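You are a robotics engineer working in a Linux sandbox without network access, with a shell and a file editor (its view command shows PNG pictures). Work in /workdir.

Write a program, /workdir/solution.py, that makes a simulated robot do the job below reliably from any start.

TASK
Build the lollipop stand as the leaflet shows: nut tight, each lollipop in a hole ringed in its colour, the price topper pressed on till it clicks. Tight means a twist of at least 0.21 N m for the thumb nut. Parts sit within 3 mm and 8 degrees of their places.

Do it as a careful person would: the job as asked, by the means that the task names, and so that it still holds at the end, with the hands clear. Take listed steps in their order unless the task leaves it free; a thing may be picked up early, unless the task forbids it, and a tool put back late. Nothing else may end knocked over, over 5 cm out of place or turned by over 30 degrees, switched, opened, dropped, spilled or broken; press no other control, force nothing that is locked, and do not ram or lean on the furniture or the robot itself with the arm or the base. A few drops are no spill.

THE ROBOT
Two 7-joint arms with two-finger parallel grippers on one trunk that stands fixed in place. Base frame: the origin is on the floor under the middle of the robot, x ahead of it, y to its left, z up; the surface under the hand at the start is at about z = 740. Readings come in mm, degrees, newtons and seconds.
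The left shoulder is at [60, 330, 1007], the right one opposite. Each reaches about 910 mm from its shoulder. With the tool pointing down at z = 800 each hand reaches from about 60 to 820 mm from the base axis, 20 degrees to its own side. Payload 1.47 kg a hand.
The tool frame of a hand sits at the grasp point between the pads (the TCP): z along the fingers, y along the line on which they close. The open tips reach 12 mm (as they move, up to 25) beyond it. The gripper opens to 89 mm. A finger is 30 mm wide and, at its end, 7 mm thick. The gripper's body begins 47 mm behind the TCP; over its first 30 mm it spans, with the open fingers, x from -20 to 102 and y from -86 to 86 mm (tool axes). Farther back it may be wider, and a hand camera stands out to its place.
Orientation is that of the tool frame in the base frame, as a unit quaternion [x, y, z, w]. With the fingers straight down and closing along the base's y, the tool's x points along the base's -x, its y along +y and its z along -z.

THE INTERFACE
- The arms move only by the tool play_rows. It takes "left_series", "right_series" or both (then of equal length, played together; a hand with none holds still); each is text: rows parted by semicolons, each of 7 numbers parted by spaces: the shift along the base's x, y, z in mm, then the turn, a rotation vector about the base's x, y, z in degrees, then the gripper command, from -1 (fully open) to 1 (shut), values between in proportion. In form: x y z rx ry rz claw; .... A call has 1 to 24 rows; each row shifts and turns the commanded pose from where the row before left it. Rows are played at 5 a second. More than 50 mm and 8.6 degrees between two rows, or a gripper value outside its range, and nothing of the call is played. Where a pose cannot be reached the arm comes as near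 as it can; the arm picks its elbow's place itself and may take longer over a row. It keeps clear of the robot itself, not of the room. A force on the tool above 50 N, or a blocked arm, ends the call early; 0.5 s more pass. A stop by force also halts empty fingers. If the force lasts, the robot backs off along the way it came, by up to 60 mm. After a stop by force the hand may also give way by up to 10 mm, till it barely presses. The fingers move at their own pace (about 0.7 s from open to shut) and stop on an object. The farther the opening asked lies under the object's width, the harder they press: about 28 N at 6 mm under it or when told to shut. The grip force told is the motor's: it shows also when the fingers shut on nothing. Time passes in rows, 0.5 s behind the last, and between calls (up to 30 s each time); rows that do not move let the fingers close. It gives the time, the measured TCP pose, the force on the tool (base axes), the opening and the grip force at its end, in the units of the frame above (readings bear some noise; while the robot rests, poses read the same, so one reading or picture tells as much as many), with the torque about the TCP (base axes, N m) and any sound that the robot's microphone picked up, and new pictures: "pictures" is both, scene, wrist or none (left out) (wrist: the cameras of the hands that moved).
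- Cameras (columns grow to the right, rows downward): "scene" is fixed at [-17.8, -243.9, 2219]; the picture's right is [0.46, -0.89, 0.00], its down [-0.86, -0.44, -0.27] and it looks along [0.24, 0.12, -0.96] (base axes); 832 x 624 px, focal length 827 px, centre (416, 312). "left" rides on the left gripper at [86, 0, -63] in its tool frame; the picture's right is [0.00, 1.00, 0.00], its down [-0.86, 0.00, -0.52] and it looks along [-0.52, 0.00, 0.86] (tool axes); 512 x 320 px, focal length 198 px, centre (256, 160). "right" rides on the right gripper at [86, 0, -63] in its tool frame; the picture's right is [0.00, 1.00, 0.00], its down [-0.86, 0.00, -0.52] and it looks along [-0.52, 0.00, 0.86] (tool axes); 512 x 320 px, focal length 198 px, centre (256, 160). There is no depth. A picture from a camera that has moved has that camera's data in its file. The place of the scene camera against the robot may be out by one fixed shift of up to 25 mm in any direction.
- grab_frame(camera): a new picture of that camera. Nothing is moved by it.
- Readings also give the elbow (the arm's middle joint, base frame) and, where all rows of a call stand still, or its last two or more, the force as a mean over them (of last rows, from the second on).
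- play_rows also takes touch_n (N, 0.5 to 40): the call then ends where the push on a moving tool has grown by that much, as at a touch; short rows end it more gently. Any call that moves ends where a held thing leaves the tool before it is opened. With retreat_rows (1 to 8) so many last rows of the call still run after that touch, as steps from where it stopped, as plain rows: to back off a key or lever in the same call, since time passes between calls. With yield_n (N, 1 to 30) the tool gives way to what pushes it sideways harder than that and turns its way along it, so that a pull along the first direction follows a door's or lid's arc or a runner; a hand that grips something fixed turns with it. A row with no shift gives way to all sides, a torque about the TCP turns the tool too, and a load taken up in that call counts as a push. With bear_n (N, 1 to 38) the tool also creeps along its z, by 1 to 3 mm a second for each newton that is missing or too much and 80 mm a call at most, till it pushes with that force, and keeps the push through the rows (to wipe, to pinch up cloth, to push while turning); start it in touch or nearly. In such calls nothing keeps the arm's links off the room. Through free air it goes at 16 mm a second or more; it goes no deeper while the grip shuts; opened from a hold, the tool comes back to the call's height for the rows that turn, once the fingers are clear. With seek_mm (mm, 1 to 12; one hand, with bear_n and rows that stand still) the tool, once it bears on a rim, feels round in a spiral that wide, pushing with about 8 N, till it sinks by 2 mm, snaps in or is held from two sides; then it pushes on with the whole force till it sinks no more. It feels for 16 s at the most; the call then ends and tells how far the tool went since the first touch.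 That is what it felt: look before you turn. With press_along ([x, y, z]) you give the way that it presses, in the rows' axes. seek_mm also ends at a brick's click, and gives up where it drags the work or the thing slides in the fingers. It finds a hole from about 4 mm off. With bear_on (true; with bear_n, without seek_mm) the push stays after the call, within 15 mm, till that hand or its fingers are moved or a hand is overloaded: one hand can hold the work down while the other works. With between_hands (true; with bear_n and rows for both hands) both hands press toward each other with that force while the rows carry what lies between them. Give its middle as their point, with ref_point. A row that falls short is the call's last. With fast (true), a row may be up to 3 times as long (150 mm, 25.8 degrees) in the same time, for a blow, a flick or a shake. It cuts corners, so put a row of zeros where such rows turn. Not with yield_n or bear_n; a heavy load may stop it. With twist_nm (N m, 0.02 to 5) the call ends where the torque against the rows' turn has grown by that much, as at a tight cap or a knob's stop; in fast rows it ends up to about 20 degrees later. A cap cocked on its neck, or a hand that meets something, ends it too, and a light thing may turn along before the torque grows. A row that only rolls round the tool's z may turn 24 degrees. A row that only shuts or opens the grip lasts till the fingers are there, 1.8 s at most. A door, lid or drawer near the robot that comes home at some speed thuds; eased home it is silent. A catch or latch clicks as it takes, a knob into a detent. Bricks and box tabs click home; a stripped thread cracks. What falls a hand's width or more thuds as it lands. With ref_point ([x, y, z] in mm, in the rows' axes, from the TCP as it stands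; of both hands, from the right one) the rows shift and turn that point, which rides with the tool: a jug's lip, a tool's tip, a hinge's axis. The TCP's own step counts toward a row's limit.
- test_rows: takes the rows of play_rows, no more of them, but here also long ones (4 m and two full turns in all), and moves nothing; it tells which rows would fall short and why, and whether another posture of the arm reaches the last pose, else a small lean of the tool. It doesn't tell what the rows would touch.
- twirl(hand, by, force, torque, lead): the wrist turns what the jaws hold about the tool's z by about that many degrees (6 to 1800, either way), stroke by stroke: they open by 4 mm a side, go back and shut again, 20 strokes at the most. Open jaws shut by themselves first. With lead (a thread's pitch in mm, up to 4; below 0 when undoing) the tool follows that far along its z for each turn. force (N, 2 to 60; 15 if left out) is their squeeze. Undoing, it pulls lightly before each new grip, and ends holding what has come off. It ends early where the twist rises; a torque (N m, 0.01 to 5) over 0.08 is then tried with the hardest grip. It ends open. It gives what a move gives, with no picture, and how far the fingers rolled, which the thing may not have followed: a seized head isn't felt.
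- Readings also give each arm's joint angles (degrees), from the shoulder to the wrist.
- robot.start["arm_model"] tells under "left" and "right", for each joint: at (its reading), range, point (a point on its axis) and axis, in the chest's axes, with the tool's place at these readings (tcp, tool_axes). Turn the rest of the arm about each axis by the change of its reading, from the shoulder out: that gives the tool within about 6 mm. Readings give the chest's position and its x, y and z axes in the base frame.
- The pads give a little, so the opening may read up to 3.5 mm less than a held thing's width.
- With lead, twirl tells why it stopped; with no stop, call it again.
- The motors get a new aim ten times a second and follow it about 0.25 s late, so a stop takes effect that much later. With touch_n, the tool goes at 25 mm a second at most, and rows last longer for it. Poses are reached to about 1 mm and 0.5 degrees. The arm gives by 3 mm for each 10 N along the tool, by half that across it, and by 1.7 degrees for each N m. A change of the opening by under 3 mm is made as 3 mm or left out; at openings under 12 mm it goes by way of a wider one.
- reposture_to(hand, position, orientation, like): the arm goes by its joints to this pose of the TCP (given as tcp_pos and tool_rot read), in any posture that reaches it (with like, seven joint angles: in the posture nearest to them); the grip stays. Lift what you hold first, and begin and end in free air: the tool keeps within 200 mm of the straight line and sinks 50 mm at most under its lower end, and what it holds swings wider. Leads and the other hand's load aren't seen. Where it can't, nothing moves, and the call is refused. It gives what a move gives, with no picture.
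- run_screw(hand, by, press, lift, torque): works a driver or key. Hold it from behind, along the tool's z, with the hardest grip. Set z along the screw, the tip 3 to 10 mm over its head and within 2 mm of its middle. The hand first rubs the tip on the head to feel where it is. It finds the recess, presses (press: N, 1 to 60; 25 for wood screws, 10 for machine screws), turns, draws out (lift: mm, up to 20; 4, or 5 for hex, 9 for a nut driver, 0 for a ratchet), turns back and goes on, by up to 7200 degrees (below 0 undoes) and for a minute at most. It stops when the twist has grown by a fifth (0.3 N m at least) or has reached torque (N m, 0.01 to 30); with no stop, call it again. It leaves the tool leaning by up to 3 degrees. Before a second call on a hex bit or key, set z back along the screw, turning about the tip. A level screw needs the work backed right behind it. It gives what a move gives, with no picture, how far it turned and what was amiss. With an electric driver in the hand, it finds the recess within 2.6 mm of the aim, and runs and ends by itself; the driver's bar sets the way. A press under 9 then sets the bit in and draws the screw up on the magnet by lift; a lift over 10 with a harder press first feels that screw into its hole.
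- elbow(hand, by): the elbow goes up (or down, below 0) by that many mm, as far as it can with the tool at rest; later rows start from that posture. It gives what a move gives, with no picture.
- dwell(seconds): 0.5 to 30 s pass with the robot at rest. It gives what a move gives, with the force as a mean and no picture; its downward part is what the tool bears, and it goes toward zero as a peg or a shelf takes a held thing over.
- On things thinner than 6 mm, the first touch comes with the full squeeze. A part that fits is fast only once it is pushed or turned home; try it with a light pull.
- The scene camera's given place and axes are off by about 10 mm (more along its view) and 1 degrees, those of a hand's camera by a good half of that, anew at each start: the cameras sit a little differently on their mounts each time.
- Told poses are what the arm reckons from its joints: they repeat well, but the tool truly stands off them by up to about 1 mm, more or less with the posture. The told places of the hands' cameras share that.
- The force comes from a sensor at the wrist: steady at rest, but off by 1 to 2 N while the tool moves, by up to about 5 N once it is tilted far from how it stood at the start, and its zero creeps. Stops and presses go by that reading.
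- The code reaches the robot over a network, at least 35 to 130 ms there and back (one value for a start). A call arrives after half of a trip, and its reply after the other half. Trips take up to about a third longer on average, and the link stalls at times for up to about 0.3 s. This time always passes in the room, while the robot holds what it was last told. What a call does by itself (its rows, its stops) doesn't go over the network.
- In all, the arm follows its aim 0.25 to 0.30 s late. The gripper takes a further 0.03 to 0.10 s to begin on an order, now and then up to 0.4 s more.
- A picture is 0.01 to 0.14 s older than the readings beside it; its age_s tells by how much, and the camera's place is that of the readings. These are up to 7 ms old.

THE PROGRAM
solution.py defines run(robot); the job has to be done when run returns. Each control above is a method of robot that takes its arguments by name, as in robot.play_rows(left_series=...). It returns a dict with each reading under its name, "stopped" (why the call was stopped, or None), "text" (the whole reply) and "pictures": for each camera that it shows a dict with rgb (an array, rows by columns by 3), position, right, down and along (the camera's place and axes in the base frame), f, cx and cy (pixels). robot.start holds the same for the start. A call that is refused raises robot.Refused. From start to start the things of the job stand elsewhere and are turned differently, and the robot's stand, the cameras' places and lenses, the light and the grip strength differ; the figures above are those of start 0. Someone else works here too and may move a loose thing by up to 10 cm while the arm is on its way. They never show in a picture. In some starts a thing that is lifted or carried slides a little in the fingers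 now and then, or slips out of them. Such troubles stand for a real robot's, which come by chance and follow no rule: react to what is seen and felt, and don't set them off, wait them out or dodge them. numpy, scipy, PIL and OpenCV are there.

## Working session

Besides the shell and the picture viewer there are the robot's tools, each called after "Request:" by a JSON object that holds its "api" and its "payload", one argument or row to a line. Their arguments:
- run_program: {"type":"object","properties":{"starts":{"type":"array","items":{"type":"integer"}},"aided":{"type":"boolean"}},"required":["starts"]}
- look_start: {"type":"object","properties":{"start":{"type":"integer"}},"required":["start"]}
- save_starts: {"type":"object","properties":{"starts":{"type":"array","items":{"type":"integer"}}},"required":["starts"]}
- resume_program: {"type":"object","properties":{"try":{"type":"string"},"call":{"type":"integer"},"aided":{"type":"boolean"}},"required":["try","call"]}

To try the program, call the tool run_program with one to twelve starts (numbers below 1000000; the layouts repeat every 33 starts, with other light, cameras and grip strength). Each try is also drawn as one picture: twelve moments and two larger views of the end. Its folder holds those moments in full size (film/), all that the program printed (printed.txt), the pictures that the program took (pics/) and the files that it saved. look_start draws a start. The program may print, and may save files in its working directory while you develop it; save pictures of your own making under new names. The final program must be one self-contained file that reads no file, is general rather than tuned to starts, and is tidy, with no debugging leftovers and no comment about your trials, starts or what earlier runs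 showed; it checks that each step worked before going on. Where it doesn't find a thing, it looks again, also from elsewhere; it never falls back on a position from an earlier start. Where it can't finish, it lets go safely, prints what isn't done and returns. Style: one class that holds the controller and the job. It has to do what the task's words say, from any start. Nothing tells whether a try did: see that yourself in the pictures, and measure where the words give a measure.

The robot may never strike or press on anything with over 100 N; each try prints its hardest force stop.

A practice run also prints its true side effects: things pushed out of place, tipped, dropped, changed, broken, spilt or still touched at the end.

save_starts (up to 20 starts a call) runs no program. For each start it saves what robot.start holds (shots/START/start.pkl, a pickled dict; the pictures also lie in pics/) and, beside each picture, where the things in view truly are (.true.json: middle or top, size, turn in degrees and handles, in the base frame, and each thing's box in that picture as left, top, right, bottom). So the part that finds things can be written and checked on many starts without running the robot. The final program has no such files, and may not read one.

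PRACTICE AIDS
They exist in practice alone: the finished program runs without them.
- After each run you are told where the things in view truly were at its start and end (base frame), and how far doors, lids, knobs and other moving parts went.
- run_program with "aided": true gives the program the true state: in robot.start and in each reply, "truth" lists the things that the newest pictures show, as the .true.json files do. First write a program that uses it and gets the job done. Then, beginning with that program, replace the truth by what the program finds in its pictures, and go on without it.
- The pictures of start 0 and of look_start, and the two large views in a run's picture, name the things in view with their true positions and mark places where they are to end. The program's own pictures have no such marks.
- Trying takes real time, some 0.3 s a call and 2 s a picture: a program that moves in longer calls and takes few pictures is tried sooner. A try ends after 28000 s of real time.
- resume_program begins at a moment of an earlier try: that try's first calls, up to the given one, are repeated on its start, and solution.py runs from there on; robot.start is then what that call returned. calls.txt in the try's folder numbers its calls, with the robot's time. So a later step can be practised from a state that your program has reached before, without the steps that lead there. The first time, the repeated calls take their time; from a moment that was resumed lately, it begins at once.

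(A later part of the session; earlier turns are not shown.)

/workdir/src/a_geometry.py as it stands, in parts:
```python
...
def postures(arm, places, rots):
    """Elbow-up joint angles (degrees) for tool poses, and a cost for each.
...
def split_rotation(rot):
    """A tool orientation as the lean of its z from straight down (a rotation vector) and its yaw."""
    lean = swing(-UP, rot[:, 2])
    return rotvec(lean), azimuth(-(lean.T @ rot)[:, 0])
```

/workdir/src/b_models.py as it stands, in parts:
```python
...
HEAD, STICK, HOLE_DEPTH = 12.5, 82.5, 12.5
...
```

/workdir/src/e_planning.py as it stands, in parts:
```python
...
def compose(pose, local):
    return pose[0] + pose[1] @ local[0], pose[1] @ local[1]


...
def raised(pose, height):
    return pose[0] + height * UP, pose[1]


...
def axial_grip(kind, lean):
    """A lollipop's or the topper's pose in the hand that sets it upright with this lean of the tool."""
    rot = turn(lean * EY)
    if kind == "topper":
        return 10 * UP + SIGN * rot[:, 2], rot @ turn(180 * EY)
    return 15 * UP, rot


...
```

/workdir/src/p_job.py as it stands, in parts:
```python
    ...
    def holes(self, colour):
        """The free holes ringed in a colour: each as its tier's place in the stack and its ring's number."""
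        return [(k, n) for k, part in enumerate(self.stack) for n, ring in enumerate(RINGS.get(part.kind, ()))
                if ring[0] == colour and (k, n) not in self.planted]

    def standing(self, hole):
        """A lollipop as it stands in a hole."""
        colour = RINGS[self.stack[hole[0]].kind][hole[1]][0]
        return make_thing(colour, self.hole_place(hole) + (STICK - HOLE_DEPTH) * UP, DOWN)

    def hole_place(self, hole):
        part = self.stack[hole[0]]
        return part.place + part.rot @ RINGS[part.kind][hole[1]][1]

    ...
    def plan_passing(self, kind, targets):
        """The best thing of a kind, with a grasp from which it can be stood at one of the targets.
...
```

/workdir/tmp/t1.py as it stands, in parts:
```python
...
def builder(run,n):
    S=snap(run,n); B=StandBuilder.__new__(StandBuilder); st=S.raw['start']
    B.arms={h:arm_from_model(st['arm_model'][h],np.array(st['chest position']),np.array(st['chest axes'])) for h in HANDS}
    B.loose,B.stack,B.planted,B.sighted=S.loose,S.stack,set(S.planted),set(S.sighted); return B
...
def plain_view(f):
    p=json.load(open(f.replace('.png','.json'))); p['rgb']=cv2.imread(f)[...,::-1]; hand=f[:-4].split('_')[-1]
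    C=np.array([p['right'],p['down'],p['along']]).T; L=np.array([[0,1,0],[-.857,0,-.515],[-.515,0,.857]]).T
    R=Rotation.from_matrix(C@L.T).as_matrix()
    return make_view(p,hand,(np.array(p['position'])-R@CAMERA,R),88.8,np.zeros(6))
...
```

```bash
cd /workdir && cat tmp/t1.py; cat dev/shim.py; cat dev/patch.py
```

```text
exec(open('/workdir/dev/lab.py').read())
exec(''.join(open(f).read() for f in sorted(glob.glob('/workdir/src/[m-z]_*.py'))))
def builder(run,n):
    S=snap(run,n); B=StandBuilder.__new__(StandBuilder); st=S.raw['start']
    B.arms={h:arm_from_model(st['arm_model'][h],np.array(st['chest position']),np.array(st['chest axes'])) for h in HANDS}
    B.loose,B.stack,B.planted,B.sighted=S.loose,S.stack,set(S.planted),set(S.sighted); return B
def sviews(run,n):
    R=[r for r in recs(run) if n<r['n']<=n+6]; return [rview(run,r['n'],r['hand']) for r in R]
import json
def plain_view(f):
    p=json.load(open(f.replace('.png','.json'))); p['rgb']=cv2.imread(f)[...,::-1]; hand=f[:-4].split('_')[-1]
    C=np.array([p['right'],p['down'],p['along']]).T; L=np.array([[0,1,0],[-.857,0,-.515],[-.515,0,.857]]).T
    R=Rotation.from_matrix(C@L.T).as_matrix()
    return make_view(p,hand,(np.array(p['position'])-R@CAMERA,R),88.8,np.zeros(6))
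def plain_builder(run):
    B=StandBuilder.__new__(StandBuilder); B.balance={}; B.mounts={h:np.zeros(6) for h in HANDS}
    V=[plain_view(f) for f in sorted(glob.glob(run_dir(run)+'/pics/0*_[lr]*.png'))[2:14]]; B.calibrate(V); return B
def plain_views(B,run,ns):
    V=[plain_view(f) for n in ns for f in sorted(glob.glob(run_dir(run)+'/pics/%03d_[lr]*.png'%n))]
    for v in V: mount_view(v,B.mounts[v.hand]); find_tones(v,B.balance[v.hand])
    return V
# dev only: logs calls, records views and snapshots; resumes from /workdir/dev/resume.txt
import re as _re, pickle as _pk, time as _tm, traceback as _tb, os as _os, sys as _sys
np.set_printoptions(precision=1, suppress=True, linewidth=200)
_B = StandBuilder
def _slim(t):
    return None if t is None else {k: v for k, v in vars(t).items() if k in ('kind', 'place', 'rot', 'width', 'support', 'stick', 'tries', 'seen_by')}
def _fat(d):
    return None if d is None else altered(make_thing(d['kind'], d['place'], d['rot']), **{k: v for k, v in d.items() if k not in ('kind',)})
class StandBuilder(_B):
    def __init__(s, robot):
        s.n = 0; s.lg = open('log.txt', 'w', buffering=1); s.vf = open('views.pkl', 'wb'); s.pic = {}; s.depth = 0
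        snap = None
        if 'arm_model' not in robot.start or robot.start.get('t', 0) > 1:
            f = open('/workdir/dev/resume.txt').read().split()
            snap = _pk.load(open(f'/workdir/runs/{f[0]}/snap{int(f[1]):04d}.pkl', 'rb'))
            for k in ('arm_model', 'chest position', 'chest axes'): robot.start.setdefault(k, snap['start'][k])
        s.start0 = {k: robot.start[k] for k in ('arm_model', 'chest position', 'chest axes')}
        super().__init__(robot)
        if snap:
            s.n = snap['n']
            for k, v in snap['plain'].items(): setattr(s, k, v)
            s.sounds = ''
            s.loose = [_fat(t) for t in snap['loose']]; s.stack = [_fat(t) for t in snap['stack']]
            s.planted = set(snap['planted']); s.held = {k: _fat(t) for k, t in snap['held'].items()}
            s.references = []
            for d, vs in snap['references']:
                t = _fat(d); t.views = [_load_view(v, s) for v in vs]; s.references.append(t)
    def note(s, *a): print(*a, file=s.lg)
    def snap(s):
        skip = ('robot', 'state', 'arms', 'vacated', 'loose', 'stack', 'planted', 'held', 'references', 'n', 'lg', 'vf', 'pic', 'start0', 'depth')
        _pk.dump(dict(n=s.n, start=s.start0, plain={k: v for k, v in vars(s).items() if k not in skip},
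                      loose=[_slim(t) for t in s.loose], stack=[_slim(t) for t in s.stack], planted={k: _slim(s.standing(k)) for k in s.planted},
                      held={k: _slim(t) for k, t in s.held.items()},
                      references=[(_slim(t), [v.rec for v in t.views]) for t in s.references]), open(f'snap{s.n:04d}.pkl', 'wb'))
    def call(s, control, **o):
        try: r = super().call(control, **o)
        except Setback as e:
            s.note('REFUSED', control, str(e)[:300], {k: str(v)[:200] for k, v in o.items()}); raise
        s.n += 1
        if control == 'test_rows':
            if 'fall short' in r['text']: s.note('  %4d test' % s.n, r['text'][:200])
            return r
        for h in (r.get('pictures') or {}): s.pic[h] = s.n
        hs = [h for h in HANDS if h + '_series' in o or o.get('hand') == h]
        extra = [l for l in r['text'].split('\n') if not l.startswith(('left_', 'right_', 'chest', 't:', 'left joints', 'right joints', 'pictures'))]
        opt = ' '.join(f'{k}={v}' for k, v in o.items() if not k.endswith('_series') and k not in ('pictures', 'hand', 'position', 'orientation', 'like'))
        rows = max([o[k].count(';') + 1 for k in o if k.endswith('_series')] + [0])
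        s.note('  %4d %6.1f' % (s.n, r.get('t', 0)), '' if control == 'play_rows' else control, f'r{rows}', opt, '[pic]' if r.get('pictures') else '',
               *[f"{h[0]} {s.state[h + '_tcp_pos']} g{s.opening(h)} F{s.state[h + '_ft_force']}{(' M' + str(s.state[h + '_moment'])) if len(o) > 2 else ''} J{np.round(s.state[h + '_joint angles']).astype(int).tolist()} e{s.state[h + '_elbow'][2]:.0f}".replace(', ', ',') for h in hs],
               _re.sub('the force on the tool changed[^|]*', 'TOUCH', ' | '.join(extra))[:400] if extra else '')
        return r
    def view(s, hand):
        v = super().view(hand); p = s.state['pictures'][hand]
        _os.makedirs('v', exist_ok=True); _f = _os.path.abspath(f'v/{s.pic.get(hand, s.n):03d}_{hand}.png')
        if not _os.path.exists(_f): cv2.imwrite(_f, v.rgb[..., ::-1])
        v.rec = dict(file=_f, n=s.pic.get(hand, s.n), hand=hand, tool=v.tool, gap=s.opening(hand), mount=s.mounts[hand].copy(),
                     balance=s.balance.get(hand), held=_slim(s.held[hand]), pic={k: p[k] for k in ('position', 'right', 'down', 'along', 'f', 'cx', 'cy')})
        _pk.dump(v.rec, s.vf); s.vf.flush()
        return v
def _load_view(rec, s):
    v = make_view(dict(rec['pic'], rgb=cv2.imread(rec['file'].replace('/pics/','/v/'))[..., ::-1]), rec['hand'], rec['tool'], rec['gap'], s.mounts[rec['hand']])
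    find_tones(v, s.balance[rec['hand']]); v.rec = rec
    return v
def _brief(a):
    if isinstance(a, SimpleNamespace):
        if hasattr(a, 'kind'): return f'{a.kind}{a.place}' + (f' az{azimuth(a.rot[:, 2]):.0f} el{np.degrees(np.arcsin(a.rot[2, 2])):.0f}' if a.kind in LYING else f' yaw{azimuth(a.rot[:, 0]):.1f}') + f' s{a.support:.2f}'
        if hasattr(a, 'opening'): return f'grasp({getattr(a, "hand", "")} {a.pose[0]} lean{split_rotation(a.pose[1])[0]} yaw{split_rotation(a.pose[1])[1]:.0f} o{a.opening} w{a.width} c{a.cost:.1f})'
    if isinstance(a, tuple) and len(a) == 2 and np.shape(a[1]) == (3, 3): return f'pose({a[0]} lean{split_rotation(a[1])[0]} yaw{split_rotation(a[1])[1]:.0f})'
    if isinstance(a, (list, tuple)): return '(' + ','.join(_brief(x) for x in a[:5]) + ')' if not (a and hasattr(a[0], 'rgb')) else f'{len(a)}views'
    if callable(a) or isinstance(a, dict): return '.'
    return str(np.round(a, 1)) if isinstance(a, (float, np.ndarray)) else str(a)
def _trace(name, top=False, after=None):
    f = getattr(StandBuilder, name, None)
    if f is None: return
    def g(s, *a, **k):
        if top and not any(s.held.values()): s.snap()
        s.note('#' * (1 + s.depth), name, *[_brief(x) for x in a], f'@{s.n}'); s.depth += 1; t0 = _tm.process_time()
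        try: r = f(s, *a, **k)
        except Setback as e:
            if not getattr(e, 'told', 0): s.note('!! SETBACK', e); e.told = 1; print(f'[{s.n} {name}]', end=' ')
            raise
        finally: s.depth -= 1
        if after: s.note('   =>', name, after(s, r, *a), 'cpu%.1f' % (_tm.process_time() - t0))
        return r
    setattr(StandBuilder, name, g)
for _n in ('thread', 'plant', 'crown', 'free_hands'): _trace(_n, True)
for _n in ('pick', 'hand_over', 'relocate', 'lay_down', 'lower', 'screw', 'tighten'): _trace(_n, after=lambda s, r, *a: [_brief(t) for t in s.held.values() if t is not None])
_trace('survey', True, lambda s, r: f'missing {s.missing()} planted {len(s.planted)} mounts {s.mounts}\n      ' + '\n      '.join(_brief(t) + f' st{t.stick:.2f}' for t in s.stack[:1] + s.loose))
_trace('sight_stand', after=lambda s, r, h: f'{_brief(s.stack[0])} {_brief(s.gauges())} {s.mounts[h]}')
_trace('look_closer', after=lambda s, r, *a: _brief(r))
_trace('find_socket', after=lambda s, r, h, *a: f'{s.held[h].place}')
_trace('check_stand', after=lambda s, r, *a: _brief(s.gauges()[-1]))
_trace('aim_stick', after=lambda s, r, h, *a: f'hole {a[0]} tip {s.held[h].place + STICK * s.held[h].rot[:, 2]} head {s.held[h].place}')
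if _os.path.exists('/workdir/dev/patch.py'): exec(open('/workdir/dev/patch.py').read())
def run(robot):
    b = StandBuilder(robot)
    try: b.build()
    except Exception: print(_tb.format_exc()[-900:]); b.note(_tb.format_exc())
    b.snap(); print('calls', b.n, 't', b.state['t'], 'cpu %.0f' % _tm.process_time(), 'stack', len(b.stack), 'planted', len(b.planted), 'tight', b.tight)
_play = StandBuilder.play
def _watch(s, paths, *a, **k):
    import inspect
    if s.stack:
        things = [(t.kind + ('*' if i >= len(s.loose) else ''), solid_of([t])) for i, t in enumerate(s.loose + s.built()) if i >= len(s.loose) or t.kind in FIXTURES]
        names = np.concatenate([[n] * len(b) for n, b in things]); solid = np.concatenate([b for n, b in things])
        who = [f.function for f in inspect.stack(0)[1:8] if f.function not in ('move', 'shift', 'g', 'grip', 'settle')][:2]
        for h, path in paths.items():
            poses = s.steps(h, path, 14, 6)
            if len(poses) < 2: continue
            room = [clearance(p, s.opening(h), solid) for p in poses]
            i = int(np.argmin(room))
            if room[i] < 8:
                n = min(set(names), key=lambda n: clearance(poses[i], s.opening(h), solid[names == n]))
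                s.note('TIGHT', s.n + 1, '/'.join(who), h, n, '%.1f' % room[i], f'{i + 1}/{len(poses)}', 'ends %.1f %.1f' % (clearance(s.aim[h], s.opening(h), solid), room[-1]))
    return _play(s, paths, *a, **k)
StandBuilder.play = _watch
```

```bash
cd /workdir && ls runs/053_start211/pics | grep png | tr '\n' ' '; ls runs/053_start211/film; sed -n 290,297p runs/053_start211/calls.txt | cut -c1-300
```

```text
000_left.png 000_right.png 000_scene.png 003_left.png 003_right.png 004_left.png 004_right.png 005_left.png 005_right.png 007_left.png 007_right.png 008_left.png 008_right.png 010_left.png 010_right.png 017_left.png 020_left.png 022_left.png 026_left.png 030_left.png 042_left.png 055_left.png 058_left.png 066_left.png 079_left.png 081_left.png 092_left.png 104_left.png 108_left.png 120_left.png 132_left.png 134_left.png 144_left.png 153_left.png 158_right.png 178_left.png 187_left.png 201_left.png 205_right.png 219_left.png 219_right.png 229_left.png 230_left.png 236_left.png 241_right.png 253_left.png 253_right.png 266_left.png 268_left.png 274_left.png 275_left.png 280_left.png 281_left.png 288_left.png 294_right.png 306_left.png 306_right.png 334_left.png 368_left.png 368_right.png 369_left.png 369_right.png 370_left.png 370_right.png 371_left.png 371_right.png 372_left.png 372_right.png 373_left.png 373_right.png 374_left.png 374_right.png 376_left.png 376_right.png 377_left.png 377_right.png 378_left.png 378_right.png 379_left.png 379_right.png 380_left.png 380_right.png 381_left.png 381_right.png 382_left.png 382_right.png 383_left.png 383_right.png 384_left.png 384_right.png 385_left.png 385_right.png 386_left.png 386_right.png 394_left.png 397_left.png 399_left.png 401_left.png 405_left.png 409_left.png 413_right.png 416_right.png 418_right.png 421_right.png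 425_right.png 431_right.png 452_right.png 455_right.png 457_right.png 459_right.png 465_left.png 477_left.png 477_right.png 486_right.png 491_left.png 491_right.png 492_left.png 492_right.png 493_left.png 493_right.png 495_left.png 495_right.png 496_left.png 496_right.png 497_left.png 497_right.png 498_left.png 498_right.png 499_left.png 499_right.png 500_left.png 500_right.png 501_left.png 501_right.png 502_left.png 502_right.png 503_left.png 503_right.png 504_left.png 504_right.png 505_left.png 505_right.png 506_left.png 506_right.png 507_left.png 507_right.png 508_left.png 508_right.png 509_left.png 509_right.png 517_left.png 520_left.png 522_left.png 524_left.png 528_left.png 532_left.png 536_left.png 541_right.png 543_right.png 545_right.png 548_right.png 552_right.png 557_left.png 557_right.png 558_left.png 558_right.png 559_left.png 559_right.png 561_left.png 561_right.png 562_left.png 562_right.png 563_left.png 563_right.png 564_left.png 564_right.png 565_left.png 565_right.png 566_left.png 566_right.png 567_left.png 567_right.png 568_left.png 568_right.png 569_left.png 569_right.png 570_left.png 570_right.png 571_left.png 571_right.png 572_left.png 572_right.png 573_left.png 573_right.png 574_left.png 574_right.png 575_left.png 575_right.png 583_left.png 586_left.png 588_left.png 590_left.png 594_left.png 597_left.png 603_right.png 605_right.png 607_right.png 610_right.png 618_right.png 623_left.png 623_right.png 624_left.png 624_right.png 625_left.png 625_right.png 626_left.png 626_right.png 627_left.png 627_right.png 628_left.png 628_right.png 629_left.png 629_right.png 630_left.png 630_right.png 631_left.png 631_right.png 632_left.png 632_right.png 633_left.png 633_right.png 634_left.png 634_right.png 636_left.png 636_right.png 637_left.png 637_right.png 638_left.png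 638_right.png 639_left.png 639_right.png 640_left.png 640_right.png 641_left.png 641_right.png 648_left.png 651_left.png 653_left.png 655_left.png 659_left.png 663_left.png 667_right.png 669_right.png 672_right.png 675_right.png 679_right.png 684_left.png 684_right.png 685_left.png 685_right.png 686_left.png 686_right.png 687_left.png 687_right.png 688_left.png 688_right.png 689_left.png 689_right.png 690_left.png 690_right.png 691_left.png 691_right.png 692_left.png 692_right.png 694_left.png 694_right.png 695_left.png 695_right.png 696_left.png 696_right.png 697_left.png 697_right.png 698_left.png 698_right.png 699_left.png 699_right.png 700_left.png 700_right.png 701_left.png 701_right.png 702_left.png 702_right.png 711_left.png 714_left.png 716_left.png 718_left.png 722_left.png 725_left.png 729_left.png 734_right.png 736_right.png 738_right.png 741_right.png 746_right.png 751_left.png 751_right.png 752_left.png 752_right.png 753_left.png 753_right.png 754_left.png 754_right.png 755_left.png 755_right.png 756_left.png 756_right.png 757_left.png 757_right.png 759_left.png 759_right.png 760_left.png 760_right.png 761_left.png 761_right.png 762_left.png 762_right.png 763_left.png 763_right.png 764_left.png 764_right.png 765_left.png 765_right.png 766_left.png 766_right.png 767_left.png 767_right.png 768_left.png 768_right.png 769_left.png 769_right.png 774_left.png 776_left.png 778_left.png 780_left.png 784_left.png 788_left.png 792_right.png 794_right.png 796_right.png 800_right.png 804_right.png 810_left.png 810_right.png 811_left.png 811_right.png 812_left.png 812_right.png 813_left.png 813_right.png 814_left.png 814_right.png 815_left.png 815_right.png 816_left.png 816_right.png 817_left.png 817_right.png 818_left.png 818_right.png 819_left.png 819_right.png 820_left.png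 820_right.png 821_left.png 821_right.png 822_left.png 822_right.png 823_left.png 823_right.png 824_left.png 824_right.png 825_left.png 825_right.png 826_left.png 826_right.png 827_left.png 827_right.png 835_left.png 838_left.png 840_left.png 842_left.png 846_left.png 850_left.png 854_right.png 856_right.png 858_right.png 861_right.png 868_right.png 00_0s.png
01_45s.png
02_98s.png
03_140s.png
04_198s.png
05_426s.png
06_598s.png
07_920s.png
08_1076s.png
09_1260s.png
10_1554s.png
11_1724s.png
290 602.5 s test_rows
291 602.8 s test_rows
292 603.1 s test_rows
293 609.2 s play_rows
294 610.4 s play_rows
295 611.0 s test_rows
296 611.2 s test_rows
297 611.5 s test_rows
```

```bash
cd /workdir && python -c "
import cv2,numpy as np
a=[cv2.resize(cv2.imread(f'runs/053_start211/pics/{n}.png'),None,fx=1.6,fy=1.6,interpolation=cv2.INTER_CUBIC) for n in ('306_left','334_left')]
cv2.imwrite('tmp/a.png',np.hstack(a))"
```

```text
(no output)
```

View /workdir/tmp/a.png

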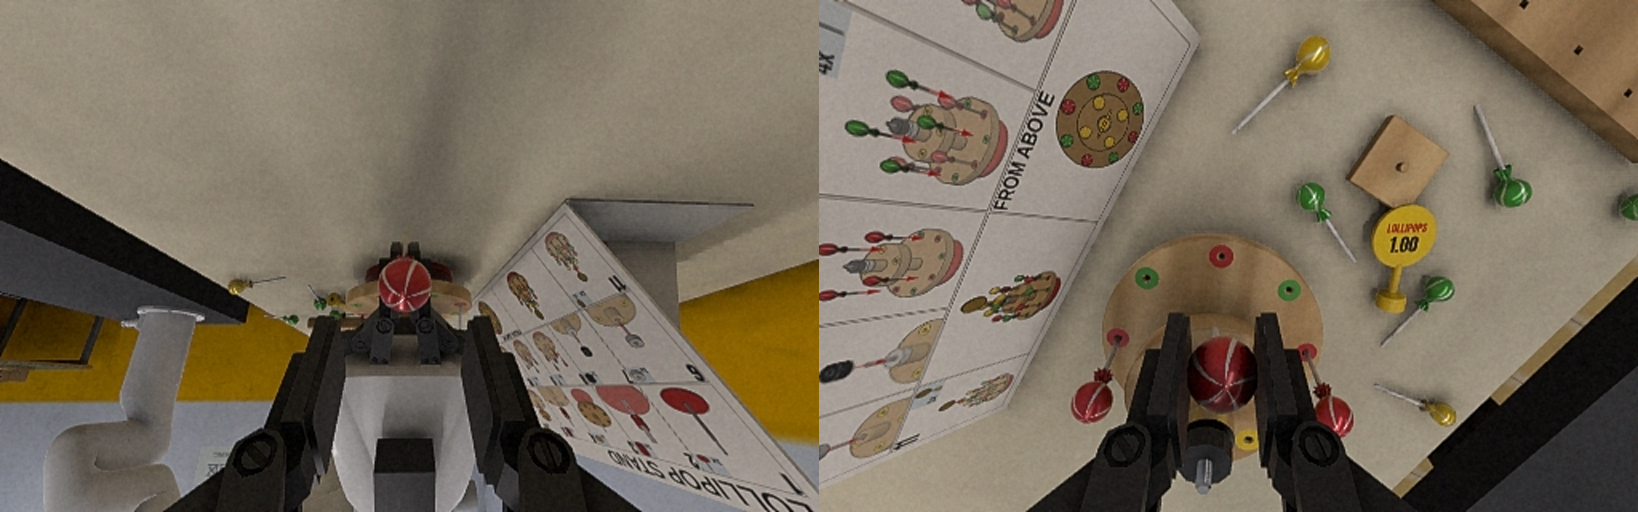

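```bash
cd /workdir && cat > tmp/t40.py <<'E'
exec(open('/workdir/tmp/t1.py').read())
run='053_start211'
v=plain_view('/workdir/runs/053_start211/pics/334_left.png')
p,R=v.tool
print(p, split_rotation(R))
B=builder(run,250)
print(B.stack[0].place, B.planted, [ (h,B.hole_place(h)) for h in B.holes('red')])
g=axial_grip('red',-10)
hp=compose((p,R),g); print('head',hp[0],'tip',hp[0]+STICK*hp[1][:,2], STICK)
B.sighted={'left'}
import time
t=time.time(); gr,th=B.plan_passing('red',{h:B.standing(h).place for h in B.holes('red')}); print(time.time()-t)
hand,lean,taking,key,pose=gr.plan
print(hand,lean,key,pose[0],split_rotation(pose[1]),gr.cost)
print(postures(B.arms[hand],*pose), postures(B.arms[hand],*raised(pose,50)), postures(B.arms[hand],*raised(pose,150)))
img=cv2.imread('/workdir/runs/053_start211/pics/334_left.png')[170:320,200:310]
cv2.imwrite('tmp/a.png',cv2.resize(img,None,fx=6,fy=6,interpolation=cv2.INTER_CUBIC))
E
python tmp/t40.py
```

```text
[ 625.97 -154.84  947.38] (array([-10.49,  -6.35,   0.  ]), np.float64(119.59724943848207))
[592.92 -76.61 740.  ] {(2, 4), (2, 0)} [((2, 2), array([559.4 ,  -3.97, 794.  ])), ((2, 6), array([ 626.43, -149.26,  794.  ]))]
head [ 627.62 -157.57  932.72] tip [ 629.65 -160.15  850.29] 82.5
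1.1817655563354492
left -10 (2, 6) [ 625.13 -147.    878.77] (array([-8.66, -5.  ,  0.  ]), np.float64(119.99999999999999)) 3.263807645182216
(array([[ 39.17,  56.63,   0.  ,  48.52,   3.88,  65.54, -22.16]]), array([0.])) (array([[ 39.1 ,  57.59,   0.  ,  38.66,   3.68,  74.43, -21.6 ]]), array([0.21])) (array([[ 38.97,  63.05,   0.  ,  13.33,   3.49,  93.5 , -20.49]]), array([inf]))
```

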